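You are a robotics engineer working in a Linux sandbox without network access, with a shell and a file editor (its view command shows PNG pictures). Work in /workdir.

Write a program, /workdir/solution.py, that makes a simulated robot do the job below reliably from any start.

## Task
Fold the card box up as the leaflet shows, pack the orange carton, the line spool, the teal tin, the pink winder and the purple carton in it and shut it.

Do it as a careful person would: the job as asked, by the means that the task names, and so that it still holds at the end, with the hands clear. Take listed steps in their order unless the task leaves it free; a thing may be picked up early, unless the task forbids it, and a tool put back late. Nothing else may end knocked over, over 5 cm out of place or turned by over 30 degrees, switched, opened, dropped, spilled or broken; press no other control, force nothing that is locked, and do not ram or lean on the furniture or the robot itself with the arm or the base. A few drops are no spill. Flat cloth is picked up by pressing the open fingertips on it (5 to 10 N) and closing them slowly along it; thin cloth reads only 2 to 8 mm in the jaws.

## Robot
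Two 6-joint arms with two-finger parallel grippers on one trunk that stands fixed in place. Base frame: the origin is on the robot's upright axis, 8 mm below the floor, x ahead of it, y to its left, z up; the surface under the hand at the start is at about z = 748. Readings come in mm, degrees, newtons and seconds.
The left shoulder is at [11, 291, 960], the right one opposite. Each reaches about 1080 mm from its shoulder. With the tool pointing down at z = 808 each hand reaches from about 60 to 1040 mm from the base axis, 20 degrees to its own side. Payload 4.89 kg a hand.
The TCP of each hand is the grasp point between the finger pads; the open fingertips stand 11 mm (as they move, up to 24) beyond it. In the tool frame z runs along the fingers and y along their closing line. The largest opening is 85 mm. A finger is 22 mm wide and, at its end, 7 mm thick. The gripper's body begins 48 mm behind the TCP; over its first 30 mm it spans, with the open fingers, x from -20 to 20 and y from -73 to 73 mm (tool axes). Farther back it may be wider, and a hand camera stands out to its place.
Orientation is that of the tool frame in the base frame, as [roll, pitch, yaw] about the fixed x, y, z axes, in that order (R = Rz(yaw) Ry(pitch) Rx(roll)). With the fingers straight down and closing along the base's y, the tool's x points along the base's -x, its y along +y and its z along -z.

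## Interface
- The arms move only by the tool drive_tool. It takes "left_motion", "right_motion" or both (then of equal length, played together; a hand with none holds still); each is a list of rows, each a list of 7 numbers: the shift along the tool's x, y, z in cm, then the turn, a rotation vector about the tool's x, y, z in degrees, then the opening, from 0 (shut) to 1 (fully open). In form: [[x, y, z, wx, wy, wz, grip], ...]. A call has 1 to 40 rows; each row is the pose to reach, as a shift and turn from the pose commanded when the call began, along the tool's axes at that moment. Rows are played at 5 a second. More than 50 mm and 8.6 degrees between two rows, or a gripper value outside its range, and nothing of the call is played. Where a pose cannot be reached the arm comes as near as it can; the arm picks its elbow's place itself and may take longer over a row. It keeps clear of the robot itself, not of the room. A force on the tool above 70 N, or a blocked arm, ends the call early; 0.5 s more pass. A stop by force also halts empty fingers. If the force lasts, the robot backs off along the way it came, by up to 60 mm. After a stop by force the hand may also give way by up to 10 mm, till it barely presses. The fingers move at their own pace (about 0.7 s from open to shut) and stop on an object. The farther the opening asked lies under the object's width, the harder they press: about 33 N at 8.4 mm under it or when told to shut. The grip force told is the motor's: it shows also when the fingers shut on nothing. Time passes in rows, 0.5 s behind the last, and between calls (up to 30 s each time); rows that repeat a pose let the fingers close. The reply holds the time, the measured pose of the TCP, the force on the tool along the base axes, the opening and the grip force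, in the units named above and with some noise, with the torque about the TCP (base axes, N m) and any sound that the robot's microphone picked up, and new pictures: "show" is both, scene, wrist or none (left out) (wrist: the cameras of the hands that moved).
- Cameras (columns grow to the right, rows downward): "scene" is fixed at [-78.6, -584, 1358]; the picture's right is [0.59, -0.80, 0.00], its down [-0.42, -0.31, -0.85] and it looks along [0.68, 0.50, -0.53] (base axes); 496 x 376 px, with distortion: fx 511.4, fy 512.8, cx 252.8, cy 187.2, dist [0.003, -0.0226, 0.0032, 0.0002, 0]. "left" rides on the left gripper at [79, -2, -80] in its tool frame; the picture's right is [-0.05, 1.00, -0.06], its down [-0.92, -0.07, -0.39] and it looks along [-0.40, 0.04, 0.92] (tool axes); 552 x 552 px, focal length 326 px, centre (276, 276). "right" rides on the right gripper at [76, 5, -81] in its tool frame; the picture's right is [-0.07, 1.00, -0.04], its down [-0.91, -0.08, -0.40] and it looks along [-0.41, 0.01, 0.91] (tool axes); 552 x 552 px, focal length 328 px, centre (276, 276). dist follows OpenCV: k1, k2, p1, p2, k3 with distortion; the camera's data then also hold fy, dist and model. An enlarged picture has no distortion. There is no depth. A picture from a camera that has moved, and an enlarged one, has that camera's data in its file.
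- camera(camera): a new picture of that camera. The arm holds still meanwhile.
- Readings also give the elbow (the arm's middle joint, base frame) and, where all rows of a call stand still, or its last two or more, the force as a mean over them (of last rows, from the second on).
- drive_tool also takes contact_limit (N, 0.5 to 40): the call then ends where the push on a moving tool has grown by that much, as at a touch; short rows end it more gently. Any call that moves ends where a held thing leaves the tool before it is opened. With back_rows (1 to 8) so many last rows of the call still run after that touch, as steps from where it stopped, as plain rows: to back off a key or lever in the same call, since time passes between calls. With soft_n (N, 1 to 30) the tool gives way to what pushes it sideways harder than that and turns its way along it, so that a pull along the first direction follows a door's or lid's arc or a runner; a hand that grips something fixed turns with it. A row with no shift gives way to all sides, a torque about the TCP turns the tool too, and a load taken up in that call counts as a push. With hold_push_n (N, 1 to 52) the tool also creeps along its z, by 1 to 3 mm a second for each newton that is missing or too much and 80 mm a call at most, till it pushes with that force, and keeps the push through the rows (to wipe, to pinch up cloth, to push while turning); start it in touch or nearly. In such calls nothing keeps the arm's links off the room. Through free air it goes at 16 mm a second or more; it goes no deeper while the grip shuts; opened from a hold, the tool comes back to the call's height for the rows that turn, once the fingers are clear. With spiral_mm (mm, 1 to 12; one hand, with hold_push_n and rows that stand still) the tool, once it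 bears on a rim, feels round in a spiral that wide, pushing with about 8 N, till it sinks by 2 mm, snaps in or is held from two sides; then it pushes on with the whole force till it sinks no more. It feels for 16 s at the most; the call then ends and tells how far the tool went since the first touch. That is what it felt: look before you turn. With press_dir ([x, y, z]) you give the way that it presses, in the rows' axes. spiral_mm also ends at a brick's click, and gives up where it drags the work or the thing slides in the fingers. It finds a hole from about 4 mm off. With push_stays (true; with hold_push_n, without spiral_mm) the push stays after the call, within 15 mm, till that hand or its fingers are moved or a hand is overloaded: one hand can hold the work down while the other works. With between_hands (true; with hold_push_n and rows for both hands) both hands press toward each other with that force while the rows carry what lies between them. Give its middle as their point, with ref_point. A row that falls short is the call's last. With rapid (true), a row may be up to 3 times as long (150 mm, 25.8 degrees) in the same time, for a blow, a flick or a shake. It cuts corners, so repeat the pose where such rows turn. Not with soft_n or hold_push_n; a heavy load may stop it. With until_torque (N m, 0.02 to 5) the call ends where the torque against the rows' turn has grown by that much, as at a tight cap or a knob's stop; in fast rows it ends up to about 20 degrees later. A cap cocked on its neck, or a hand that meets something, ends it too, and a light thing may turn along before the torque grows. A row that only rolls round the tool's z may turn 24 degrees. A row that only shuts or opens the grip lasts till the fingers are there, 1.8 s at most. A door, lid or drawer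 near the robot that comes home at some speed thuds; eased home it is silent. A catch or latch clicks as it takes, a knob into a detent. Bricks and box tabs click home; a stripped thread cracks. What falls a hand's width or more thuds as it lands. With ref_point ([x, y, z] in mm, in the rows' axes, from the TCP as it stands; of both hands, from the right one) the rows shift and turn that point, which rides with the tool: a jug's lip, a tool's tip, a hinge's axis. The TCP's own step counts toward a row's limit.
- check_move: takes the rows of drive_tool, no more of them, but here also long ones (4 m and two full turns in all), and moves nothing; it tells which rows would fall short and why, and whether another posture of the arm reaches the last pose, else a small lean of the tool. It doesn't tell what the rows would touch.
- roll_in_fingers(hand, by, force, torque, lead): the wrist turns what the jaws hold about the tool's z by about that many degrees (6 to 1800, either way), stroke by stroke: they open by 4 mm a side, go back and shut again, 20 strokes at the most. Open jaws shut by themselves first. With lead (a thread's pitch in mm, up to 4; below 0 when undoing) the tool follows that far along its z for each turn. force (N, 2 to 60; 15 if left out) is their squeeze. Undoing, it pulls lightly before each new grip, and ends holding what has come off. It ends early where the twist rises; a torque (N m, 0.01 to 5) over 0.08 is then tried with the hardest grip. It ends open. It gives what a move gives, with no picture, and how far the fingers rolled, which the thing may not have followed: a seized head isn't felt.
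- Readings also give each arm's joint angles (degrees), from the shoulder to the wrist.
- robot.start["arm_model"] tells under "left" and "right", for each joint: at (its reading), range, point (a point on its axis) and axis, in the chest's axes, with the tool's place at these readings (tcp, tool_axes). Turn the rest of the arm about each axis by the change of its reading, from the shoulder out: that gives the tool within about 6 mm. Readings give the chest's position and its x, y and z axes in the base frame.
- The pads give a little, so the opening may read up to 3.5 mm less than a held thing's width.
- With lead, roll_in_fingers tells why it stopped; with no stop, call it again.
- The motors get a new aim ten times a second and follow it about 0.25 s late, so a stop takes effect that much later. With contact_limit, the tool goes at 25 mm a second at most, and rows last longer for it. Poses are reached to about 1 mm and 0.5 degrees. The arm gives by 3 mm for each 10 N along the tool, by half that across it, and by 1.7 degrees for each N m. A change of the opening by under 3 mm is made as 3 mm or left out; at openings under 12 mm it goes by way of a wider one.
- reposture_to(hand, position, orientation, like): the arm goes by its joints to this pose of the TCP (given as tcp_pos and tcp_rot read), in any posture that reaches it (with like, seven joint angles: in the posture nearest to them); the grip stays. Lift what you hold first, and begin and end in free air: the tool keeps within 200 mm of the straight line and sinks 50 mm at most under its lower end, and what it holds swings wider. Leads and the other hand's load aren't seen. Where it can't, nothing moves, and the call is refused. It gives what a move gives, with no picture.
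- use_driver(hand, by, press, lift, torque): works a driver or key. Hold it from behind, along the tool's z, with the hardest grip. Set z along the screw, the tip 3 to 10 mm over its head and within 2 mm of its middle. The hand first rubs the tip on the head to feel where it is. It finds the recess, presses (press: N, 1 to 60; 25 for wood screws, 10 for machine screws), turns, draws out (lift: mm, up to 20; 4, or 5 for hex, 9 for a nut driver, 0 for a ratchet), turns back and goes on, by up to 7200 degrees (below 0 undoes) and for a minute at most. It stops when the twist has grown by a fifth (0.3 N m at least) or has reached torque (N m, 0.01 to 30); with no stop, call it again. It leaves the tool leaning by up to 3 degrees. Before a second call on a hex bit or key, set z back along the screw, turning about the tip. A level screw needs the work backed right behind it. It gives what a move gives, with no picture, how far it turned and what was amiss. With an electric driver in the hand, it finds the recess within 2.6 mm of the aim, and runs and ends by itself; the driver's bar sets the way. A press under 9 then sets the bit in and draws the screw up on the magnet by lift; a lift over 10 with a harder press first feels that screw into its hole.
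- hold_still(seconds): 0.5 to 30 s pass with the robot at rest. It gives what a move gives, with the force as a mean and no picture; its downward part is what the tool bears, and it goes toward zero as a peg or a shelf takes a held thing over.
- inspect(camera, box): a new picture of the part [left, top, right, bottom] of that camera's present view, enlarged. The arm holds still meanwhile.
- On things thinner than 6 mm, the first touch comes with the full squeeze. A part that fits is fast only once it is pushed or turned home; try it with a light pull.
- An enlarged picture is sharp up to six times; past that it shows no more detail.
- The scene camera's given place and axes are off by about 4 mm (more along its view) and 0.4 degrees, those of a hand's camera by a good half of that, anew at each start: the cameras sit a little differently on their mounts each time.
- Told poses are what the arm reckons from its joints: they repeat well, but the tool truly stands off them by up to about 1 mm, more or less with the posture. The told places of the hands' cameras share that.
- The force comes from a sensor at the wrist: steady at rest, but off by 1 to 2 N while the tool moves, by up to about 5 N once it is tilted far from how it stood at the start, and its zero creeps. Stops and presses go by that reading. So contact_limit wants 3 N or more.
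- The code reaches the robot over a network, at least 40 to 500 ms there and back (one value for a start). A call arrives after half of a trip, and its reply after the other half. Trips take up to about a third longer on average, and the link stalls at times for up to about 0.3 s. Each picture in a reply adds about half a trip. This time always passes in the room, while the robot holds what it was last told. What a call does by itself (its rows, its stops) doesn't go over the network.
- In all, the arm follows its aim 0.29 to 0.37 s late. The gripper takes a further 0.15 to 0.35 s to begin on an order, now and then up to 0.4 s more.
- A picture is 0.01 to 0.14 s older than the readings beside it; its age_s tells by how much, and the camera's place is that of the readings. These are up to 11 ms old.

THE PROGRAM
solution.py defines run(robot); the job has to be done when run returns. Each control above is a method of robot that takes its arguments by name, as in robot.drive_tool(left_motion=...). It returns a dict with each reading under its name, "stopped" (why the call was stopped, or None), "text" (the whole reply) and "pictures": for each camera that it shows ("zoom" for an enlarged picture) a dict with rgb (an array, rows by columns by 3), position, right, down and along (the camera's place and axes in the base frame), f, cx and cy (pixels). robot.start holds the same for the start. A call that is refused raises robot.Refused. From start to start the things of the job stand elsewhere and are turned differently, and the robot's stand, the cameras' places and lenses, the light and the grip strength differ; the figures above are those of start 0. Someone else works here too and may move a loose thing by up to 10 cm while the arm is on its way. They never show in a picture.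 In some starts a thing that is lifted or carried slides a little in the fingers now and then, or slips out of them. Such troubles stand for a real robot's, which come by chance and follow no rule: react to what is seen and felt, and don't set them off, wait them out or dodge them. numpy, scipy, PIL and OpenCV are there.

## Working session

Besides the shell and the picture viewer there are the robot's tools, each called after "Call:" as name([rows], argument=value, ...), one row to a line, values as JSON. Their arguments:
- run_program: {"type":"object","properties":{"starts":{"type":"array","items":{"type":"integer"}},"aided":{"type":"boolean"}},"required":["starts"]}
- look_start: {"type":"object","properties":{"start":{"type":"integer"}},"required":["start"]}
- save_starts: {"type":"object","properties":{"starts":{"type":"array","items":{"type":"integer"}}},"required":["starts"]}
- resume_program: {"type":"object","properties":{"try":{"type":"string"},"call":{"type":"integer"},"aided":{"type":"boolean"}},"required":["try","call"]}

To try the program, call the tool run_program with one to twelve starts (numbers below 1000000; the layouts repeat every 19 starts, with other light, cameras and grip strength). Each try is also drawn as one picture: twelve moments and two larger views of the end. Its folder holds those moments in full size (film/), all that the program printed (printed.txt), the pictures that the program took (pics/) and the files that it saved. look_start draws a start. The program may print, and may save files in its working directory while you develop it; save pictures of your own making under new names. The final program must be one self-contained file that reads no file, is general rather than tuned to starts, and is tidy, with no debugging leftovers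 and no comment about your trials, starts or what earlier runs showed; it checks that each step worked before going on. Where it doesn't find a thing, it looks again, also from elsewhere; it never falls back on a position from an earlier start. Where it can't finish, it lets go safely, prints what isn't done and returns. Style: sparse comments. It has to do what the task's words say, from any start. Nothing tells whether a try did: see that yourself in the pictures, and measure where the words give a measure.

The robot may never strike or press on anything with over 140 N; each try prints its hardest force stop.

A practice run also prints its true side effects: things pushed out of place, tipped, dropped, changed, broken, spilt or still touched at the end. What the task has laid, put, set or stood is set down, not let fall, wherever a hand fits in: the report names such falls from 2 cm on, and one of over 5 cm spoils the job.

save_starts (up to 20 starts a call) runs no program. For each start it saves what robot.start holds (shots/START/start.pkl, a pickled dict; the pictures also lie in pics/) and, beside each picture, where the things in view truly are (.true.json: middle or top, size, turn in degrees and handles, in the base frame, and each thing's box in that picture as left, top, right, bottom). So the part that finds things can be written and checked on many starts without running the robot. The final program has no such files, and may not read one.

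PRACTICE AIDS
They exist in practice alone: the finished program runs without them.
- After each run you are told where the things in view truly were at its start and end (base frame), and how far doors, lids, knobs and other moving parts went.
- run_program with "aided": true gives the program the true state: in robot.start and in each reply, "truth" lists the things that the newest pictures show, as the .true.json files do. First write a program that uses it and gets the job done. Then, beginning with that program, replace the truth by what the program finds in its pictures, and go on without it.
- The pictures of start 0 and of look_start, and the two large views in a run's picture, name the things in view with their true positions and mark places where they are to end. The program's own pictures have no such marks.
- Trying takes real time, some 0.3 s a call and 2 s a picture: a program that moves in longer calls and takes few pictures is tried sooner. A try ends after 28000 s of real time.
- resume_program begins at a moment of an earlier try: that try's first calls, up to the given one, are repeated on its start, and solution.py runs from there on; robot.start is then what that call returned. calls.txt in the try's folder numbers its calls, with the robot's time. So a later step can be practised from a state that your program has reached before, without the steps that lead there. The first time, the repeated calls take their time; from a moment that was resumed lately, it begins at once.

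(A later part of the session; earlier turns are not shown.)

```bash
cd /workdir/old && cat fold.py old_roll.py old_lid.py
```

```text
def hand_of(s):
    return "right" if s > 0 else "left"

def out(s):
    return 0 if s > 0 else 180

def hold(A, B, h, xy, camera, lean, toward, w=30, force=40):
    R = tool(camera, lean, toward)
    lift = 11 * sin(lean)
    A.go(**{h: [B.tip([*xy, 70], R, w), B.tip([*xy, 10 + lift], R, w)]}, step=40)
    A.go(**{h: B.tip([*xy, 3 + lift - .48 * force], R, w)}, step=5); rep(A, B, "hold")

def unhold(A, B, s):
    h = hand_of(s)
    p, R, w = A.cmd[h]
    A.go(**{h: [(p + 18 * Z, R, w), (p + 85 * Z, R, w), B.tip([s * 150, 0, 80], tool(out(s)), 0)]}, step=40); rep(A,B,"unhold")

class Crease:
    """A panel lying on the table: hinge point, outward bearing and depth, in the box frame."""
    def __init__(self, B, point, bearing, depth):
        self.B, self.p, self.b, self.depth = B, vec(*point, 0), bearing, depth
        self.u = vec(cos(bearing), sin(bearing), 0)
    def at(self, r, z, lean=0):
        """Pose with the fingertip's leading edge r outside the hinge and z over the table."""
        R = tool(self.b, lean, self.b)
        return self.B.tip(self.p + r * self.u + z * Z + 11 * R[:, 0], R)
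    def rub(self, a, N=17, T=4):
        T *= min(1, a / 15)
        return self.at(self.depth * cos(a) - .4 * (N * cos(a) + T * sin(a)), self.depth * sin(a) + .33 * (T * cos(a) - N * sin(a)))
    def face(self, a, r, lean):
        return self.at(r * cos(a) + 1.5 * sin(a), 1.5 + r * sin(a) - 1.5 * cos(a), lean)
    def scoop(self, a, r, lean, s):
        return self.at(r * cos(a) - s * sin(lean), max(r * sin(a) - s * cos(lean), 22 * sin(lean)), lean)

def crack(A, B, h, C, amax=60, N=17, T=4):
    d = C.depth
    A.go(**{h: [C.at(d + 8, 60), C.at(d + 8, 6)]}, step=40)
    A.go(**{h: [C.at(d + 7, 0), C.at(d + 3, 0), C.rub(0, N, T)]}, step=3); rep(A, B, "push")
    p, R = A.pose(h)
    C.p = C.p + C.u * ((B.local(p) - C.p) @ C.u - 11 - d)
    A.go(**{h: [C.rub(a, N, T) for a in range(0, amax + 1, 5)]}, step=4); rep(A, B, "lifted")
    A.go(**{h: [C.at(d + 8, d * sin(amax) + 4)]}, step=12)

def side(A, B, s, dwell=10):
    h = hand_of(s)
    C = Crease(B, (91.5 * s, 0), out(s), 38)
    crack(A, B, h, C)
    A.go(**{h: [C.at(46, 20, 15), C.at(42, 7, 15)] + [C.face(a, 28, 15) for a in range(15, 168, 8)]}, step=8, show="scene"); rep(A, B, "over")
    A.last=A.robot.hold_still(seconds=dwell); rep(A,B,"dwelt",A.robot.camera(camera="scene"))
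    A.go(**{h: [C.face(a, 28, 15) for a in range(150, 60, -15)] + [C.at(25, 55)]}, step=15); look(A.robot,'side')

def ear(A, B, s, t, emax=155):
    h = hand_of(s); M = vec(s, t, 1)
    R = tool(out(s))
    def at(e, z=6, r=31):
        d, n = vec(-sin(e), cos(e), 0), vec(cos(e), sin(e), 0)
        half = max(11 * abs(n[0]) + 6.5 * abs(n[1]), 7 * abs(n[0]) + 12.5 * abs(n[1]))
        return B.tip(M * (vec(92.5, 56, z) + r * d + (half + 1.5) * n), R)
    A.go(**{h: [B.tip(M * [132, 85, 55], R), B.tip(M * [132, 85, 9], R)]}, step=40)
    A.go(**{h: [at(e) for e in np.linspace(0, emax, 12)]}, step=12, wait=4)
    A.go(**{h: [at(e) for e in np.linspace(emax, 70, 7)[1:]] + [at(70, 55)]}, step=25)

def upright(A, B, s):
    C = Crease(B, (91.5 * s, 0), out(s), 38)
    A.go(**{hand_of(s): [C.at(25, 55), C.at(22, 26)]}, step=40)
    A.go(**{hand_of(s): [C.at(0, 26)]}, step=5, show="scene"); rep(A, B, "upright")
    A.go(**{hand_of(s): [C.at(8, 26), C.at(16, 26), C.at(25, 60)]}, step=20); look(A.robot, "free")

def front(A, B, h="right"):
    C0 = Crease(B, (0, -98), -90, 42.5)
    crack(A, B, h, C0, 50, 16, 5); look(A.robot, "cracked")
    C = Crease(B, (0, C0.p[1] + 39), -90, 81.5); log(C.p)
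    A.go(**{h: [C.at(90, 20, 10), C.at(86, 4.5, 10)]}, step=12)
    A.go(**{h: [C.scoop(7 + 28 * t, 78 - 3 * t, 10 + 25 * t, 6 + 6 * t) for t in np.linspace(0, 1, 8)] +
            [C.face(a, 70, 35) for a in range(40, 101, 10)]}, step=7, show="wrist"); rep(A, B, "up")
    A.go(**{h: [C.at(-35 * sin(b) + 1.5 * cos(b), 40.5 + 35 * cos(b) + 1.5 * sin(b), 35 - b * .2) for b in range(30, 81, 10)]}, step=7, show="wrist"); rep(A, B, "over")
    A.go(**{h: [C.at(-10, 75, 25), C.at(55, 80, 25)]}, step=20, show="wrist"); rep(A, B, "free")
    return C.p[1]

def roll(A, B, y0, h="right"):
    def inner(y, z, lean, w=34):
        R = tool(0, lean, -90)
        return B.tip(vec(0, y0 + y, z) - w / 2 * vec(0, cos(lean), sin(lean)), R, w)
    A.go(**{h: [inner(-60, 85, 35), inner(-50, 58, 35)]}, step=30)
    A.go(**{h: [inner(-25, 63, 35), inner(0, 66, 35), inner(18, 62, 30)]}, step=7, show="wrist"); rep(A, B, "r0")
    for y, z, lean in ((26, 52, 20), (30, 42, 10), (31, 32, 0), (31, 22, 0), (31, 12, 0)):
        A.go(**{h: inner(y, z, lean)}, step=5, show="wrist"); rep(A, B, "r%d" % z)
    for w in (26, 18, 12, 6):
        A.go(**{h: inner(w / 2 + max(w / 2 - 2, 3.5), 12, 0, w)}, step=2, wait=3, show="wrist"); rep(A, B, "w%d" % w)
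    A.go(**{h: inner(12 + 3.5, 12, 0, 24)}, wait=3, show="wrist"); rep(A, B, "open")
    A.go(**{h: inner(12 + 3.5, 70, 0, 24)}, show="wrist"); rep(A, B, "out")

def release(A, h, by=45):
    p, R, w = A.cmd[h]
    A.go(**{h: (p + by * Z, R, min(85, w + 25))}, step=8)

def overfold(A, B, h, C, amax, dwell, N=17):
    d = C.depth; r = d - 9
    crack(A, B, h, C, 60, N, 5)
    A.go(**{h: [C.at(d + 8, 20, 15), C.at(d + 4, 7, 15)] + [C.face(a, r, np.interp(a, [120, 165], [15, 0])) for a in np.linspace(15, amax, 18)]}, step=8, show="wrist"); rep(A, B, "over")
    A.last = A.robot.hold_still(seconds=dwell)
    A.go(**{h: [C.face(a, r, 5) for a in np.linspace(amax, amax * .4, 6)[1:]] + [C.at(25, 55)]}, step=15, show="wrist"); rep(A, B, "set")

def swung(s, a, lean, w, y=15, z=13):
    Q = rot(X, -a)
    return vec(0, 59, 1.5) + Q @ vec(91.5 * s, y - 59, z - 1.5), rot(X, -lean) @ tool(90), w
def run(robot):
    robot=Spy(robot)
    A = Arms(robot)
    B = Frame([691,-50,730.3],-75)
    y0=-55.5
    A.cmd["left"]=B.tip([0,20,3+11*sin(30)-.48*40],tool(90,30,90),50)
    C = Crease(B, (0, y0), -90, 81.5)
    def mat(a,b,s=11,off=1.5): return C.at(38.2*cos(a)+s*cos(a+b)+off*sin(a+b),1.5+38.2*sin(a)+s*sin(a+b)-off*cos(a+b),33)
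    A.go(right=[C.at(55,45,33)]+[mat(a,25) for a in range(40, 91, 10)]+[mat(90,b) for b in (40,57)],step=8,show="wrist"); rep(A,B,"corner")
    R=tool(-90,33,-90)
    A.go(right=B.tip([0,y0-1.5+3.2,40.5-11],R),step=3,show="wrist"); rep(A,B,"press")
    p,R,w=A.cmd["left"]
    keep=A.cmd["right"]
    A.go(left=[(p+45*Z,R,w+25)],step=8); rep(A,B,"lifted")
    A.go(right=keep)
    be=20
    L=tool(90,be,90)
    def E(y,z): return B.tip(vec(0,y0+y,z)+11*L[:,0],L)
    def arc(f,r,k=0): return E(6.3+r*sin(f)+1.5*cos(f)-k*cos(be), 39+max(f-82,0)*.1-r*cos(f)+1.5*sin(f)+k*sin(be))
    A.go(left=[E(60,80),E(24,80)],step=20,wait=2,show="wrist"); rep(A,B,"above")
    A.go(left=[arc(f,36.8,6+(f-70)/12) for f in range(130,69,-10)],step=6,show="wrist"); rep(A,B,"f70")
    A.go(left=[arc(f,31) for f in range(60,29,-10)],step=5,show="wrist"); rep(A,B,"f30")
    for y in (13,8,3,-2,-6,-10,-14):
        A.go(left=E(y,14.5),step=2,show="wrist"); rep(A,B,"y%d"%y)
        if A.last["stopped"]: return
    A.go(left=E(-10,7),step=2,show="wrist"); rep(A,B,"down")
    A.go(left=[E(18,12),E(40,50)],step=5,show="wrist"); rep(A,B,"off")
    A.lift("right",40)
    rep(A,B,"end",robot.camera(camera="left"))
def run(robot):
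    robot=Spy(robot)
    A = Arms(robot)
    B = Frame([695,-48,730.3],-74.3)
    W=Frame([0,0,730.3],0)
    A.go(left=W.tip([560,280,170],tool(150),0))
    R=tool(180)
    A.go(right=[B.tip([0,-56,70],R,30),B.tip([0,-56,12],R,30)],step=25)
    g=[0,-56,12]
    A.go(right=B.tip(g,R,0),wait=4); rep(A,B,"pinch")
    B2=Frame([770,-40,730.3],90)
    c0,c1=B.point([0,85,0]),B2.point([0,85,0])
    path=[]
    for t in np.linspace(0,1,22):
        yaw=B.yaw+(B2.yaw-B.yaw)*t
        path.append(Frame(c0+(c1-c0)*t-rz(yaw)@vec(0,85,0)+35*Z,yaw).tip(g,R,0))
    A.go(right=path,step=20)
    B=B2
    A.go(right=B.tip(g,R,0),step=8)
    A.go(right=B.tip(g,R,30),wait=3)
    A.go(right=B.tip([0,-56,80],R,30),show="wrist"); rep(A,B,"turned")
    A.go(right=[B.tip([-91.5,-20,90],tool(90),30)],left=B.tip([120,150,90],tool(0),30))
    hold(A,B,"left",(35,152),0,20,0,force=42)
    A.go(right=[B.tip([-91.5,-10,60],swung(-1,0,-30,30)[1],30),B.tip(*swung(-1,0,-30,30))],step=15)
    A.go(right=B.tip(*swung(-1,0,-30,0)),wait=4); rep(A,B,"pinch")
    for lo,hi in ((0,30),(30,60),(60,91),(91,50)):
        A.go(right=[B.tip(*swung(-1,a,min(a-30,45),0)) for a in np.linspace(lo,hi,7)[1:]],show="wrist"); rep(A,B,"a%d"%hi)
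    A.go(right=B.tip(*swung(-1,50,20,30)),wait=3)
    p,R,w=A.cmd["right"]
    A.go(right=(p+45*vec(*(B.R@vec(0,sin(50),cos(50)))),R,w),step=20,show="wrist"); rep(A,B,"free")
    A.go(right=[B.tip([-120,180,100],tool(90)),B.tip([-45,250,80],tool(90))])
    overfold(A,B,"right",Crease(B,(-35,205.3),90,28.7),100,1)
    A.go(right=[B.tip([-130,220,70],tool(150))])
    overfold(A,B,"right",Crease(B,(-87,158),180,30),168,3)
    A.go(right=[B.tip([-130,158,80],tool(180,20,180))])
    hold(A,B,"right",(-35,152),180,20,180,force=42)
    release(A,"left",70)
    A.go(left=[B.tip([130,158,70],tool(0,10,0))])
    overfold(A,B,"left",Crease(B,(87,158),0,30),168,3)
    look(robot,"end")
```

```bash
cd /workdir/old && cat close.py; echo ------------; tail -n 120 last_close.py; echo -----------; cat collect.py
```

```text
def close(A, B, a="right", b="left"):
    def lidpt(bw, lid, l, off=1.5):
        t = bw + lid
        return vec(0, 59 + 38 * cos(bw) + l * cos(t) + off * sin(t), 1.5 + 38 * sin(bw) + l * sin(t) - off * cos(t))
    Rb = tool(-90, 33, -90)
    Ra = tool(90, 30, 90)
    def push(bw, lid, l, s=0): return B.tip(lidpt(bw, lid, l) + 11 * Ra[:, 0] + s * Ra[:, 2], Ra)
    A.go(**{b: [B.tip([0, -66, 90], Rb), B.tip([0, -61, 48], Rb)], a: [B.tip([0, 230, 130], Ra), B.tip([0, 225, 50], Ra)]})
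    A.go(**{b: B.tip([0, -58.5, 32], Rb)}, step=4); rep(A, B, "held")
    A.go(**{a: [push(w, 0, 108, 14) for w in range(25, 56, 10)] + [push(w, 0, 94) for w in range(60, 91, 10)]}, step=15, show="wrist"); rep(A, B, "up")
    for lo, hi in ((0, 30), (30, 55)):
        A.go(**{a: [push(90, v, 94 - v / 2) for v in np.linspace(lo, hi, 5)[1:]]}, step=10, show="wrist"); rep(A, B, "lid%d" % hi)
    A.go(**{a: [push(90, v, 70) for v in (40, 20, 0, -20)]}, step=20, show="wrist"); rep(A, B, "back")
    A.go(**{a: [push(50, 20, 12) ]}, step=20)
    A.go(**{a: [push(w, 25, 12) for w in range(55, 91, 7)] + [push(90, 42, 11), push(90, 58, 11)]}, step=6)
    A.go(**{a: B.tip([0, 60.5 - 3.2, 40.5 - 10], Ra)}, step=3, show="wrist"); rep(A, B, "corner")
    Rv = tool(-90, 10, -90)
    def rail(y, z): return B.tip(vec(0, y, z) + 11 * Rv[:, 0], Rv)
    def arc(e, r=121): return rail(59 - r * cos(e), 39.5 + r * sin(e))
    A.go(**{b: [B.tip([0, -66, 50], Rb), rail(-80, 70), rail(-65, 125), arc(45)]}, step=20, show="wrist"); rep(A, B, "above")
    A.go(**{b: [arc(e) for e in (40, 35, 30, 25, 20, 15)]}, step=8, show="wrist"); rep(A, B, "arc")
    A.go(**{b: rail(-46, 66)}, step=3, show="wrist"); rep(A, B, "bent")
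    A.go(**{b: rail(-45, 54)}, step=3, show="wrist"); rep(A, B, "enter")
    A.go(**{b: rail(-46, 37)}, step=3, show="wrist"); rep(A, B, "in")
    A.go(**{a: [B.tip([0, 60, 52], Ra), B.tip([0, 30, 70], Ra), B.tip([0, 0, 68], Ra)]}, step=15)
    A.go(**{a: B.tip([0, 0, 54], Ra)}, step=3, show="wrist"); rep(A, B, "pin")
    A.go(**{b: [rail(-50, 45), rail(-60, 46), rail(-80, 60)]}, step=4, show="wrist"); rep(A, B, "off")
    A.go(**{a: B.tip([0, -2, 42], Ra)}, step=2, show="wrist"); rep(A, B, "shut")
    A.go(**{a: [B.tip([0, -2, 70], Ra)]}, step=15, show="wrist"); rep(A, B, "free")
    A.go(**{a: [B.tip([0, -48, 70], Ra)], b: rail(-130, 70)}, step=25)
    A.go(**{a: B.tip([0, -50, 42], Ra)}, step=3, show="wrist"); rep(A, B, "home")
    A.go(**{a: [B.tip([0, -48, 70], Ra), B.tip([0, 100, 110], Ra)]}, step=25, show="wrist"); rep(A, B, "free")
    A.robot.hold_still(seconds=20); look(A.robot, "end", b); look(A.robot, "end")
------------
    crack(A, B, h, C)
    A.go(**{h: [C.at(46, 20, 15), C.at(42, 7, 15)] + [C.face(a, 28, 15) for a in range(15, 168, 8)]}, step=8, show="scene"); rep(A, B, "over")
    A.last=A.robot.hold_still(seconds=dwell); rep(A,B,"dwelt",A.robot.camera(camera="scene"))
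    A.go(**{h: [C.face(a, 28, 15) for a in range(150, 60, -15)] + [C.at(25, 55)]}, step=15); look(A.robot,'side')

def ear(A, B, s, t, emax=155):
    h = hand_of(s); M = vec(s, t, 1)
    R = tool(out(s))
    def at(e, z=6, r=31):
        d, n = vec(-sin(e), cos(e), 0), vec(cos(e), sin(e), 0)
        half = max(11 * abs(n[0]) + 6.5 * abs(n[1]), 7 * abs(n[0]) + 12.5 * abs(n[1]))
        return B.tip(M * (vec(92.5, 56, z) + r * d + (half + 1.5) * n), R)
    A.go(**{h: [B.tip(M * [132, 85, 55], R), B.tip(M * [132, 85, 9], R)]}, step=40)
    A.go(**{h: [at(e) for e in np.linspace(0, emax, 12)]}, step=12, wait=4)
    A.go(**{h: [at(e) for e in np.linspace(emax, 70, 7)[1:]] + [at(70, 55)]}, step=25)

def upright(A, B, s):
    C = Crease(B, (91.5 * s, 0), out(s), 38)
    A.go(**{hand_of(s): [C.at(25, 55), C.at(22, 26)]}, step=40)
    A.go(**{hand_of(s): [C.at(0, 26)]}, step=5, show="scene"); rep(A, B, "upright")
    A.go(**{hand_of(s): [C.at(8, 26), C.at(16, 26), C.at(25, 60)]}, step=20); look(A.robot, "free")

def front(A, B, h="right"):
    C0 = Crease(B, (0, -98), -90, 42.5)
    crack(A, B, h, C0, 50, 16, 5); look(A.robot, "cracked")
    C = Crease(B, (0, C0.p[1] + 39), -90, 81.5); log(C.p)
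    A.go(**{h: [C.at(90, 20, 10), C.at(86, 4.5, 10)]}, step=12)
    A.go(**{h: [C.scoop(7 + 28 * t, 78 - 3 * t, 10 + 25 * t, 6 + 6 * t) for t in np.linspace(0, 1, 8)] +
            [C.face(a, 70, 35) for a in range(40, 101, 10)]}, step=7, show="wrist"); rep(A, B, "up")
    A.go(**{h: [C.at(-35 * sin(b) + 1.5 * cos(b), 40.5 + 35 * cos(b) + 1.5 * sin(b), 35 - b * .2) for b in range(30, 81, 10)]}, step=7, show="wrist"); rep(A, B, "over")
    A.go(**{h: [C.at(-10, 75, 25), C.at(55, 80, 25)]}, step=20, show="wrist"); rep(A, B, "free")
    return C.p[1]

def roll(A, B, y0, h="right"):
    def inner(y, z, lean, w=34):
        R = tool(0, lean, -90)
        return B.tip(vec(0, y0 + y, z) - w / 2 * vec(0, cos(lean), sin(lean)), R, w)
    A.go(**{h: [inner(-60, 85, 35), inner(-50, 58, 35)]}, step=30)
    A.go(**{h: [inner(-25, 63, 35), inner(0, 66, 35), inner(18, 62, 30)]}, step=7, show="wrist"); rep(A, B, "r0")
    for y, z, lean in ((26, 52, 20), (30, 42, 10), (31, 32, 0), (31, 22, 0), (31, 12, 0)):
        A.go(**{h: inner(y, z, lean)}, step=5, show="wrist"); rep(A, B, "r%d" % z)
    for w in (26, 18, 12, 6):
        A.go(**{h: inner(w / 2 + max(w / 2 - 2, 3.5), 12, 0, w)}, step=2, wait=3, show="wrist"); rep(A, B, "w%d" % w)
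    A.go(**{h: inner(12 + 3.5, 12, 0, 24)}, wait=3, show="wrist"); rep(A, B, "open")
    A.go(**{h: inner(12 + 3.5, 70, 0, 24)}, show="wrist"); rep(A, B, "out")

def release(A, h, by=45):
    p, R, w = A.cmd[h]
    A.go(**{h: (p + by * Z, R, min(85, w + 25))}, step=8)

def overfold(A, B, h, C, amax, dwell, N=17):
    d = C.depth; r = d - 9
    crack(A, B, h, C, 60, N, 5)
    A.go(**{h: [C.at(d + 8, 20, 15), C.at(d + 4, 7, 15)] + [C.face(a, r, np.interp(a, [120, 165], [15, 0])) for a in np.linspace(15, amax, 18)]}, step=8, show="wrist"); rep(A, B, "over")
    A.last = A.robot.hold_still(seconds=dwell)
    A.go(**{h: [C.face(a, r, 5) for a in np.linspace(amax, amax * .4, 6)[1:]] + [C.at(25, 55)]}, step=15, show="wrist"); rep(A, B, "set")

def swung(s, a, lean, w, y=15, z=13):
    Q = rot(X, -a)
    return vec(0, 59, 1.5) + Q @ vec(91.5 * s, y - 59, z - 1.5), rot(X, -lean) @ tool(90), w

def close(A, B, a="right", b="left"):
    def lidpt(bw, lid, l, off=1.5):
        t = bw + lid
        return vec(0, 59 + 38 * cos(bw) + l * cos(t) + off * sin(t), 1.5 + 38 * sin(bw) + l * sin(t) - off * cos(t))
    Rb = tool(-90, 33, -90)
    Ra = tool(90, 30, 90)
    def push(bw, lid, l, s=0): return B.tip(lidpt(bw, lid, l) + 11 * Ra[:, 0] + s * Ra[:, 2], Ra)
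    A.go(**{b: [B.tip([0, -66, 90], Rb), B.tip([0, -61, 48], Rb)], a: [B.tip([0, 230, 130], Ra), B.tip([0, 225, 50], Ra)]})
    A.go(**{b: B.tip([0, -58.5, 32], Rb)}, step=4); rep(A, B, "held")
    A.go(**{a: [push(w, 0, 108, 14) for w in range(25, 56, 10)] + [push(w, 0, 94) for w in range(60, 91, 10)]}, step=15, show="wrist"); rep(A, B, "up")
    for lo, hi in ((0, 30), (30, 55)):
        A.go(**{a: [push(90, v, 94 - v / 2) for v in np.linspace(lo, hi, 5)[1:]]}, step=10, show="wrist"); rep(A, B, "lid%d" % hi)
    A.go(**{a: [push(90, v, 70) for v in (40, 20, 0, -20)]}, step=20, show="wrist"); rep(A, B, "back")
    A.go(**{a: [push(50, 20, 12) ]}, step=20)
    A.go(**{a: [push(w, 25, 12) for w in range(55, 91, 7)] + [push(90, 42, 11), push(90, 58, 11)]}, step=6)
    A.go(**{a: B.tip([0, 60.5 - 3.2, 40.5 - 10], Ra)}, step=3, show="wrist"); rep(A, B, "corner")
    Rv = tool(-90, 10, -90)
    def rail(y, z): return B.tip(vec(0, y, z) + 11 * Rv[:, 0], Rv)
    def arc(e, r=121): return rail(59 - r * cos(e), 39.5 + r * sin(e))
    A.go(**{b: [B.tip([0, -66, 50], Rb), rail(-80, 70), rail(-65, 125), arc(45)]}, step=20, show="wrist"); rep(A, B, "above")
    A.go(**{b: [arc(e) for e in (40, 35, 30, 25, 20, 15)]}, step=8, show="wrist"); rep(A, B, "arc")
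    A.go(**{b: rail(-46, 66)}, step=3, show="wrist"); rep(A, B, "bent")
    A.go(**{b: rail(-45, 54)}, step=3, show="wrist"); rep(A, B, "enter")
    A.go(**{b: rail(-46, 37)}, step=3, show="wrist"); rep(A, B, "in")
    A.go(**{a: [B.tip([0, 60, 52], Ra), B.tip([0, 30, 70], Ra), B.tip([0, 0, 68], Ra)]}, step=15)
    A.go(**{a: B.tip([0, 0, 54], Ra)}, step=3, show="wrist"); rep(A, B, "pin")
    A.go(**{b: [rail(-50, 45), rail(-60, 46), rail(-80, 60)]}, step=4, show="wrist"); rep(A, B, "off")
    A.go(**{a: B.tip([0, -2, 42], Ra)}, step=2, show="wrist"); rep(A, B, "shut")
    A.go(**{a: [B.tip([0, -2, 70], Ra)]}, step=15, show="wrist"); rep(A, B, "free")
    A.go(**{a: [B.tip([0, -48, 70], Ra)], b: rail(-130, 70)}, step=25)
    A.go(**{a: B.tip([0, -50, 42], Ra)}, step=3, show="wrist"); rep(A, B, "home")
    A.go(**{a: [B.tip([0, -48, 70], Ra), B.tip([0, 100, 110], Ra)]}, step=25, show="wrist"); rep(A, B, "free")
    A.robot.hold_still(seconds=20); look(A.robot, "end", b); look(A.robot, "end")
def run(robot):
    robot=Spy(robot)
    A = Arms(robot)
    B=Frame([660,21,730.3],180); a="right"; b="left"
    Ra = tool(90, 30, 90)
    A.cmd[a]=B.tip([0, 60.5 - 3.2, 40.5 - 10], Ra)
    Rv = tool(-90, 10, -90)
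    def rail(y, z): return B.tip(vec(0, y-1, z) + 11 * Rv[:, 0], Rv)
    def flap(lid, f, r=16):
        t = 90 + lid + f
        return rail(59 - 108.3 * sin(lid) + r * cos(t) + 1.5 * sin(t), 39.5 + 108.3 * cos(lid) + r * sin(t) - 1.5 * cos(t))
    A.go(**{b: [flap(52, 30), flap(56, 45), flap(59, 65)]}, step=8, show="wrist"); rep(A, B, "arc")
    A.go(**{b: [flap(62, 85), flap(66, 103)]}, step=3, show="wrist"); rep(A, B, "bent")
    A.go(**{b: flap(75, 108)}, step=3, show="wrist"); rep(A, B, "enter")
    A.go(**{b: rail(-46, 36)}, step=3, show="wrist"); rep(A, B, "in")
    if TR["card box lid"]["now"]<76: return
    A.go(**{a: [B.tip([0, 60, 52], Ra), B.tip([0, 30, 70], Ra), B.tip([0, 0, 68], Ra)]}, step=15)
    A.go(**{a: B.tip([0, 0, 54], Ra)}, step=3, show="wrist"); rep(A, B, "pin")
    A.go(**{b: [rail(-50, 45), rail(-60, 46), rail(-80, 60)]}, step=4, show="wrist"); rep(A, B, "off")
    A.go(**{a: B.tip([0, -2, 42], Ra)}, step=2, show="wrist"); rep(A, B, "shut")
    A.go(**{a: [B.tip([0, -2, 70], Ra)]}, step=15, show="wrist"); rep(A, B, "free")
    if TR["card box lid"]["now"]<80: return
    A.go(**{a: [B.tip([0, -48, 70], Ra)], b: rail(-130, 70)}, step=25)
    A.go(**{a: B.tip([0, -50, 42], Ra)}, step=3, show="wrist"); rep(A, B, "home")
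    A.go(**{a: [B.tip([0, -48, 70], Ra), B.tip([0, 100, 110], Ra)]}, step=25, show="wrist"); rep(A, B, "free")
    A.robot.hold_still(seconds=20); look(A.robot, "end", b); look(A.robot, "end")
-----------

def stretch(hand, pose):
    p, R, _ = pose
    s = 1 if hand == "left" else -1
    w = p - 242 * R[:, 2] - vec(60, 420 * s, 960)
    heading = np.degrees(np.arctan2(w[1], w[0]) + s * np.arcsin(min(1, 134 / np.hypot(*w[:2]))))
    n = vec(-sin(heading), cos(heading), 0)
    a = np.cross(R[:, 2], n)
    return np.linalg.norm(w + s * 134 * n - 100 * a / np.linalg.norm(a))

def near(hand, pose):
    p, R, w = pose
    while stretch(hand, (p, R, w)) > 790:
        p = p - 5 * X
    return p, R, w

def keep(store, tag, r):
    store.append((tag, {k: v for k, v in r.items()}))

def run(robot):
    robot = Spy(robot)
    A = Arms(robot)
    B = true_frame(robot.start)
    c = B.point([0, 46, 0])
    S = []
    sg = {"left": 1, "right": -1}
    for tag, dx, dy, z, b in (("survey", 0, 260, 400, 90), ("fore", -60, 120, 250, 180), ("aft", 40, 120, 250, 25)):
        keep(S, tag, A.go(**{h: near(h, tip(c + vec(dx, dy * s, z), tool(b * s), 85)) for h, s in sg.items()}, wait=1, show="wrist"))
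    A.go(**{h: near(h, tip(c + vec(-50, 300 * s, 200), tool(120 * s), 85)) for h, s in sg.items()})
    for h, s in sg.items():
        R = tool(120 * s)
        A.go(**{h: [tip(B.o + 100 * Z, R), tip(B.o + 12 * Z, R)]})
        keep(S, "touch " + h, A.go(**{h: tip(B.o - 10 * Z, R)}, step=2, contact_limit=5)); rep(A, B, "touch")
        A.go(**{h: tip(B.o + 100 * Z, R, 85)})
        for n in ('orange carton', 'line spool', 'teal tin', 'pink winder', 'purple carton'):
            t = TR.get(n)
            if t and (t["centre"][1] - c[1]) * s > 0:
                b = t["yaw"] + (90 if n == "pink winder" else 0)
                b = (b - 140 * s + 90) % 180 - 90 + 140 * s
                if n in ("line spool", "teal tin"): b = 140 * s
                keep(S, n, A.go(**{h: near(h, tip(vec(*t["centre"][:2], B.o[2] + 70), tool(b), 85))}, wait=1, show="wrist"))
        A.go(**{h: near(h, tip(c + vec(-50, 300 * s, 200), tool(120 * s), 85))})
    pickle.dump(S, open("data.pkl", "wb"))
```

```bash
cd /workdir && ls runs && ls runs/0*_start5 | head -40; ls start0/pics; cat data.py t.py tt.py; cat shots/5/pics/*scene.true.json | head -120
```

```text
002_start0
003_start0
004_start0
005_start5
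006_start5
007_start5
008_start5
009_start5
010_start5
011_start5
012_start5
013_start5
014_start5
015_start5
016_start5
017_start5
018_start5
019_start5
020_start5
021_start5
022_start5
023_start5
024_start5
025_start5
026_start5
027_start5
028_start5
029_start5
030_start5
031_start5
034_start0
034_start1
034_start10
034_start11
034_start2
034_start3
034_start4
034_start5
034_start6
034_start7
034_start8
034_start9
runs/005_start5:
calls.txt
film
film.png
pics
printed.txt
solution.py

runs/006_start5:
calls.txt
film
film.png
log.txt
pics
printed.txt
solution.py

runs/007_start5:
calls.txt
film
film.png
log.txt
pics
printed.txt
solution.py

runs/008_start5:
calls.txt
film
film.png
log.txt
pics
printed.txt
solution.py

runs/009_start5:
calls.txt
film
film.png
log.txt
000_left.json
000_left.png
000_right.json
000_right.png
000_scene.json
000_scene.png
import pickle,json,numpy as np
NAMES=('orange carton','line spool','teal tin','pink winder','purple carton')
def shot(i):
    d=pickle.load(open(f'/workdir/shots/{i}/start.pkl','rb'))
    T={}
    for c in('scene','left','right'):
        for t in json.load(open(f'/workdir/shots/{i}/pics/000_{c}.true.json'))['things']: T[t['name']]=t
    return d,T
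import glob
def survey(i):
    f=sorted(glob.glob(f'/workdir/runs/*_start{i}/data.pkl'))[-1]
    S=pickle.load(open(f,'rb')); T={}
    for tag,r in S:
        for t in r.get('truth',[]): T[t['name']]=t
    return dict(S),T
exec(open('/workdir/base.py').read()); exec(open('/workdir/see.py').read()); exec(open('/workdir/things.py').read())
from data import *
from mont import mont
import time
def view_of(r,h,**k):
    return View(r['pictures'][h],(vec(*r[h+'_tcp_pos']),Rot.from_euler('xyz',r[h+'_tcp_rot'],degrees=True).as_matrix()),**k)
def calib(i):
    S,T=survey(i); b=T['card box']; B=Frame([*b['centre'][:2],b['foot_top_z'][0]],b['yaw'])
    vs=[view_of(S['survey'],h) for h in HANDS]
    t0=time.time(); F=search(vs,vec(620,0,742),{},range(0,360,6)); t1=time.time()
    out={}
    for h in HANDS:
        z=S['touch '+h][h+'_tcp_pos'][2]-reach(0)-3
        vs=[view_of(S[k],h) for k in('survey','fore','aft')]
        G,_=refine(vs[:1],Frame([*F.o[:2],z],F.yaw),{},spans=(10,5))
        G,m=refine(vs,G,{},calibrate=True)
        out[h]=G,m,vs
    return S,T,B,F,out,(t1-t0,time.time()-t1)
def crop(v,p,r=45):
    u=v.project(vec(*p)); im=cv2.getRectSubPix(v.rgb,(2*r,2*r),tuple(np.clip(u.round(),0,551)+.5))[...,::-1]
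    return cv2.resize(im,(160,160),interpolation=cv2.INTER_NEAREST)
from t import *
np.set_printoptions(precision=1,suppress=True,linewidth=200)
CAL=pickle.load(open('cal.pkl','rb'))
def err(th,t):
    y=t['yaw']+(90 if th.name==WINDER else 0); L,W=max(t['size'][:2]),min(t['size'][:2])
    return [*Frame(t['centre'],y).local(th.foot)[:2],0 if th.round else (th.yaw-y+90)%180-90,th.length-L,th.doubt*10]
for mode in('survey','close','start'):
    E={n:[] for n in NAMES}; miss=[]; t0=time.time()
    for i in range(60 if mode=='start' else 12):
        if mode=='start':
            d,T=shot(i); z=T['card box']['foot_top_z'][0]
            for h in HANDS:
                v=view_of(d,h); f=find_things([v],z)
                for n in NAMES:
                    if n in f: E[n].append(err(f[n],T[n]))
                    if n in f and np.abs(E[n][-1][:2]).max()>10: print('wrong',i,h,n,v.project(f[n].foot)); E[n].pop()
                    if n not in f and n in T and v.sees(vec(*T[n]['centre'])+(SIZES[n][0]/2+12)*np.array([X,-X,Y,-Y])).all(): miss.append((i,h,n))
            continue
        S,T=survey(i); z=CAL[i]['left'][0][2]
        if mode=='survey': f=find_things([view_of(S['survey'],h,mount=CAL[i][h][2]) for h in HANDS],z)
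        for n in NAMES:
            if mode=='close':
                h=list(S[n]['pictures'])[0]; f=find_things([view_of(S[n],h,mount=CAL[i][h][2])],CAL[i][h][0][2])
            if n in f: E[n].append(err(f[n],T[n]))
            else: miss.append((i,n))
    print(mode,miss,time.time()-t0)
    for n in NAMES: a=np.array(E[n]); print('  ',n,len(a),a.mean(0),a.std(0),abs(a).max(0))
{"time_s": 0.0, "things": [{"name": "card box", "centre": [687.0, -49.0, 732.0], "size": [183.0, 118.0, 3.0], "yaw": -75.0, "tilt": 0, "foot_top_z": [730.0, 733.0], "box": [230, 198, 312, 268]}, {"name": "orange carton", "centre": [507.0, -216.0, 741.0], "size": [95.0, 27.0, 21.0], "yaw": -52.0, "tilt": 0, "foot_top_z": [730.0, 751.0], "box": [322, 165, 361, 194]}, {"name": "card box inside", "top": [689.0, -49.0, 733.0], "size": [156.0, 81.0], "yaw": -75.0}, {"name": "line spool", "centre": [610.0, -377.0, 740.0], "size": [46.0, 46.0, 19.0], "yaw": 57.0, "tilt": 0, "foot_top_z": [730.0, 749.0], "box": [283, 138, 301, 152]}, {"name": "teal tin", "centre": [593.0, -284.0, 740.0], "size": [40.0, 40.0, 20.0], "yaw": 132.0, "tilt": 0, "foot_top_z": [730.0, 751.0], "box": [293, 156, 310, 172]}, {"name": "pink winder", "centre": [693.0, 177.0, 739.0], "size": [19.0, 66.0, 18.0], "yaw": -156.0, "tilt": 0, "foot_top_z": [730.0, 748.0], "box": [258, 300, 286, 341]}, {"name": "purple carton", "centre": [900.0, 110.0, 740.0], "size": [44.0, 33.0, 19.0], "yaw": -117.0, "tilt": 0, "foot_top_z": [730.0, 749.0], "box": [137, 273, 167, 304]}, {"name": "card box left front ear", "centre": [582.0, 37.0, 732.0], "handles": [[567.0, 24.0, 732.0]], "moves": "turns", "axis": [-0.26, 0.96, 0.0], "pivot": [604.0, 44.0, 732.0], "now": 0.0, "shut_open": [90.0, 0.0], "box": [311, 251, 340, 269]}, {"name": "card box left side",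 "centre": [658.0, 58.0, 732.0], "moves": "turns", "axis": [0.96, 0.26, 0.0], "pivot": [663.0, 39.0, 732.0], "now": 0.0, "shut_open": [90.0, 0.0], "box": [255, 255, 318, 283]}, {"name": "card box left back ear", "centre": [733.0, 78.0, 732.0], "handles": [[750.0, 74.0, 732.0]], "moves": "turns", "axis": [0.26, -0.96, 0.0], "pivot": [712.0, 73.0, 732.0], "now": 0.0, "shut_open": [90.0, 0.0], "box": [232, 268, 261, 285]}, {"name": "card box wall top", "centre": [590.0, -75.0, 732.0], "moves": "turns", "axis": [-0.26, 0.96, 0.0], "pivot": [594.0, -75.0, 732.0], "now": -0.0, "shut_open": [90.0, 0.0], "box": [297, 196, 332, 250]}, {"name": "card box front wall", "centre": [612.0, -70.0, 732.0], "moves": "turns", "axis": [-0.26, 0.96, 0.0], "pivot": [630.0, -65.0, 732.0], "now": -0.0, "shut_open": [90.0, 0.0], "box": [280, 195, 331, 256]}, {"name": "card box inner wall", "centre": [569.0, -81.0, 732.0], "handles": [[559.0, -84.0, 732.0]], "moves": "turns", "axis": [-0.26, 0.96, 0.0], "pivot": [587.0, -76.0, 732.0], "now": 0.0, "shut_open": [90.0, 0.0], "box": [300, 194, 349, 250]}, {"name": "card box right front ear", "centre": [640.0, -176.0, 732.0], "handles": [[622.0, -177.0, 732.0]], "moves": "turns", "axis": [-0.26, 0.96, 0.0], "pivot": [663.0, -171.0, 732.0], "now": 0.0, "shut_open": [90.0, 0.0], "box": [275, 188, 299, 198]}, {"name": "card box back wall", "centre": [763.0, -28.0, 732.0], "moves": "turns", "axis": [0.26, -0.96, 0.0], "pivot": [744.0, -33.0, 732.0], "now": -0.0, "shut_open": [90.0, 0.0], "box": [213, 207, 253, 272]}, {"name": "card box left lid wing", "centre": [809.0, 89.0, 732.0], "handles": [[815.0, 99.0, 732.0]], "moves": "turns", "axis": [0.96, 0.26, 0.0], "pivot": [811.0, 75.0, 732.0], "now": 0.0, "shut_open": [90.0, 0.0], "box": [180, 270, 230, 293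]}]}
```

View /workdir/start0/pics/000_scene.png

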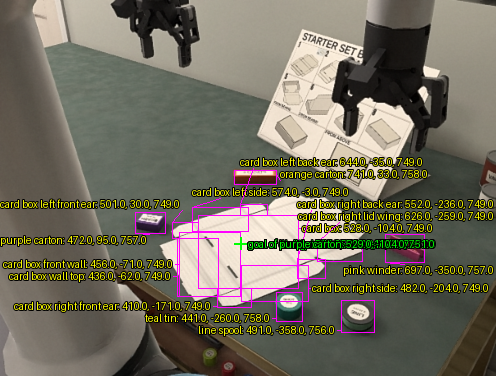

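```bash
cd /workdir && ls runs/002_start0/pics runs/003_start0/pics runs/004_start0/pics; cat runs/031_start5/log.txt; ls runs/031_start5/pics | tail -5; cat runs/031_start5/printed.txt | tail -20; cat mont.py
```

```text
runs/002_start0/pics:
000_left.json
000_left.png
000_right.json
000_right.png
000_scene.json
000_scene.png
001_left.json
001_left.png
001_right.json
001_right.png
001_scene.json
001_scene.png
002_zoom.json
002_zoom.png
003_zoom.json
003_zoom.png
004_zoom.json
004_zoom.png
005_zoom.json
005_zoom.png
006_right.json
006_right.png
006_scene.json
006_scene.png
007_zoom.json
007_zoom.png
008_zoom.json
008_zoom.png
009_zoom.json
009_zoom.png
010_zoom.json
010_zoom.png

runs/003_start0/pics:
000_left.json
000_left.png
000_right.json
000_right.png
000_scene.json
000_scene.png
001_left.json
001_left.png
001_right.json
001_right.png
002_zoom.json
002_zoom.png
003_zoom.json
003_zoom.png
004_zoom.json
004_zoom.png
005_zoom.json
005_zoom.png
006_zoom.json
006_zoom.png
007_zoom.json
007_zoom.png
008_zoom.json
008_zoom.png
009_zoom.json
009_zoom.png
010_zoom.json
010_zoom.png
011_zoom.json
011_zoom.png
012_zoom.json
012_zoom.png
013_zoom.json
013_zoom.png
014_right.json
014_right.png
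016_zoom.json
016_zoom.png
017_zoom.json
017_zoom.png
018_zoom.json
018_zoom.png
019_zoom.json
019_zoom.png
020_zoom.json
020_zoom.png
021_zoom.json
021_zoom.png

runs/004_start0/pics:
000_left.json
000_left.png
000_right.json
000_right.png
000_scene.json
000_scene.png
006_zoom.json
006_zoom.png
007_zoom.json
007_zoom.png
011_zoom.json
011_zoom.png
012_zoom.json
012_zoom.png
016_zoom.json
016_zoom.png
017_zoom.json
017_zoom.png
020_zoom.json
020_zoom.png
021_zoom.json
021_zoom.png
1 arc L tip[0.0,-59.7,85.9] F[1.1,-0.4,0.6] w0 R tip[-1.0,57.1,40.9] F[4.4,5.5,21.1] w0 box[-2,-1,2] -180 tilt0 BW=90 FW=89 IW=92 LBE=93 LLW=94 LID=58 LF=65 RBE=92 RLW=94 RS=89 WT=86
2 bent L tip[-0.1,-57.0,66.6] F[-0.4,-3.2,1.6] w0 R tip[-1.2,56.9,40.7] F[3.2,4.1,20.3] w0 box[-3,-1,2] -180 tilt0 BW=90 FW=89 IW=92 LBE=91 LLW=94 LID=65 LF=96 RBE=90 RLW=94 RS=89 WT=86
3 enter L tip[0.5,-58.8,49.4] F[1.7,-4.3,1.4] w0 R tip[-1.4,57.0,40.6] F[2.6,4.4,20.9] w0 box[-3,-1,2] -180 tilt0 BW=90 FW=89 IW=92 LBE=89 LLW=94 LID=74 LF=100 RBE=89 RLW=94 RS=89 WT=86
4 in L tip[0.3,-58.5,40.0] F[2.6,-5.4,12.3] w0 R tip[-1.6,57.4,40.6] F[1.4,4.4,20.1] w0 box[-3,-1,2] -180 tilt0 BW=89 FW=89 IW=92 LBE=89 LLW=94 LID=79 LF=102 RBE=89 RLW=94 RS=89 WT=86
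6 pin L tip[0.2,-58.3,39.9] F[3.7,-5.4,13.7] w0 R tip[-0.3,-0.9,56.7] F[-0.1,0.7,3.8] w0 box[-3,0,2] -180 tilt0 BW=85 FW=89 IW=92 LBE=89 LLW=94 LID=83 LF=93 RBE=89 RLW=94 RS=89 WT=86
7 off L tip[-0.8,-91.7,57.8] F[1.0,-0.2,-0.1] w0 R tip[-0.2,-0.7,55.8] F[-0.3,1.0,3.2] w0 box[-3,0,2] -180 tilt0 BW=85 FW=89 IW=92 LBE=89 LLW=94 LID=84 LF=89 RBE=89 RLW=94 RS=89 WT=86
8 shut L tip[-0.8,-91.7,57.6] F[1.1,-0.4,0.0] w0 R tip[-0.3,-2.0,42.8] F[0.1,1.2,2.9] w0 box[-3,0,2] -180 tilt0 BW=87 FW=89 IW=92 LBE=89 LLW=93 LID=96 LF=82 RBE=89 RLW=93 RS=89 WT=86
9 free L tip[-0.9,-91.7,57.5] F[0.9,-0.3,-0.2] w0 R tip[-0.1,-1.8,70.4] F[-0.4,1.4,-0.2] w0 box[-3,0,2] -180 tilt0 BW=87 FW=89 IW=92 LBE=89 LLW=93 LID=96 LF=82 RBE=89 RLW=93 RS=89 WT=86
11 home L tip[-0.9,-141.8,67.7] F[0.3,-0.4,0.2] w0 R tip[-0.1,-50.5,42.1] F[-0.3,0.9,0.8] w0 box[-3,0,2] -180 tilt0 BW=87 FW=89 IW=92 LLW=93 LS=90 LID=96 LF=82 RBE=89 RLW=93 RS=89 WT=86
12 free L tip[-1.1,-141.7,67.8] F[0.4,-0.3,0.5] w0 R tip[-0.1,100.0,110.2] F[-0.6,1.0,0.0] w0 box[-3,0,2] -180 tilt0 BW=87 FW=89 IW=92 LBE=89 LLW=93 LID=96 LF=82 RBE=89 RLW=93 RS=89 WT=86
    end BW=87 FW=89 IW=92 LBE=89 LLW=94 LID=96 LF=83 RBE=89 RLW=93 RS=90 WT=87
    end BW=87 FW=89 IW=92 LS=90 LID=96 RS=90 WT=87
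213_right.png
216_left.json
216_left.png
217_scene.json
217_scene.png
import sys, cv2, numpy as np
def mont(files, out, cols=4, scale=1.0):
    ims=[cv2.imread(f) if isinstance(f,str) else f for f in files]
    ims=[cv2.resize(i,None,fx=scale,fy=scale,interpolation=cv2.INTER_AREA if scale<1 else cv2.INTER_CUBIC) for i in ims]
    h=max(i.shape[0] for i in ims); w=max(i.shape[1] for i in ims)
    rows=(len(ims)+cols-1)//cols
    M=np.zeros((rows*h,cols*w,3),np.uint8)
    for k,i in enumerate(ims):
        M[k//cols*h:k//cols*h+i.shape[0],k%cols*w:k%cols*w+i.shape[1]]=i
        if isinstance(files[k],str): cv2.putText(M,'/'.join(files[k].split('/')[-3::2])[-30:],(k%cols*w+3,k//cols*h+14),0,0.45,(0,255,255),1)
    cv2.imwrite(out,M)
if __name__=='__main__':
    mont(sys.argv[4:],sys.argv[1],int(sys.argv[2]),float(sys.argv[3]))
```

```bash
cd /workdir && for i in 019 020 021 022 023 024 025 026 027 028; do echo == $i; grep -n "def run" -A22 runs/${i}_start5/solution.py | cut -c1-170 | head -0; head -2 runs/${i}_start5/calls.txt | cut -c1-150;  tail -1 runs/${i}_start5/calls.txt | cut -c1-100; tail -1 runs/${i}_start5/log.txt | cut -c1-250; done
```

```text
== 019
1 3.6 s drive_tool
2 5.6 s drive_tool
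81 219.3 s camera
    end FW=52 IW=34 LBE=85 LFE=87 LS=90 RFE=87 RS=90 WT=57
== 020
1 3.6 s drive_tool
2 5.6 s drive_tool
90 239.8 s drive_tool
16 out L tip[-189.6,-40.0,60.0] F[0.4,-1.1,0.8] w50 R tip[-0.2,-54.1,71.4] F[0.9,0.2,-0.4] w37 box[0,-12,48] -75 tilt7 FW=81 IW=52 LBE=85 LFE=88 LS=90 RBE=83 RFE=88 RS=90 WT=75
== 021
1 3.6 s drive_tool
2 5.6 s drive_tool
90 242.9 s drive_tool
15 open L tip[-189.1,-40.5,60.3] F[0.6,-1.4,0.9] w50 R tip[-0.5,-47.9,15.8] F[0.1,-0.2,0.4] w60 box[0,4,2] -75 tilt0 FW=54 IW=39 LBE=85 LS=90 RBE=83 RFE=87 RS=90 WT=57
== 022
1 3.6 s drive_tool
2 5.6 s drive_tool
82 224.2 s camera
19 end L tip[0.3,-5.2,46.3] F[-0.6,-1.6,-0.6] w0 R tip[0.8,-55.3,82.6] F[0.9,0.4,-0.5] w0 box[-1,15,2] -75 tilt0 FW=47 IW=6 LBE=85 LFE=86 LS=90 RBE=83 RFE=86 RS=90 WT=56
== 023
1 3.6 s drive_tool
2 5.6 s drive_tool
81 222.8 s camera
18 end L tip[-0.1,-4.9,46.6] F[-0.7,-1.8,-1.0] w0 R tip[-0.1,-54.1,81.4] F[1.0,0.3,-0.6] w0 box[-1,4,2] -75 tilt0 FW=52 IW=43 LBE=85 LFE=86 LS=90 RBE=83 RFE=86 RS=90 WT=56
== 024
1 3.6 s drive_tool
2 5.6 s drive_tool
81 223.2 s camera
18 end L tip[-0.3,-5.3,46.3] F[-0.5,-2.2,-0.2] w0 R tip[0.1,-53.0,68.4] F[1.6,0.1,-0.8] w0 box[-1,4,2] -74 tilt0 FW=89 IW=98 LBE=85 LFE=89 RBE=83 RFE=89 RS=90 WT=80
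== 025
1 3.6 s drive_tool
2 5.6 s drive_tool
107 296.4 s drive_tool
26 set L tip[-121.7,158.1,54.9] F[-1.0,-0.6,-0.5] w0 R tip[37.5,158.8,5.7] F[5.1,-4.1,31.4] w33 box[2,1,2] -74 tilt0 FW=89 IW=91 LBE=85 LLW=89 LS=90 RBE=83 RS=90 WT=87
== 026
1 3.6 s drive_tool
2 5.6 s drive_tool
132 363.8 s camera
    end BW=34 LBE=85 LLW=95 LS=90 LF=43 RBE=84 RLW=94 RS=90 WT=87
== 027
1 3.6 s drive_tool
2 5.6 s drive_tool
168 456.1 s camera
    end BW=33 FW=89 IW=92 LLW=95 LF=43 RBE=84 RLW=94 RS=90 WT=87
== 028
1 3.6 s drive_tool
2 5.6 s drive_tool
168 461.4 s camera
    end BW=82 FW=89 IW=92 LBE=89 LLW=94 LS=90 LID=63 LF=69 RLW=94 RS=90 WT=87
```

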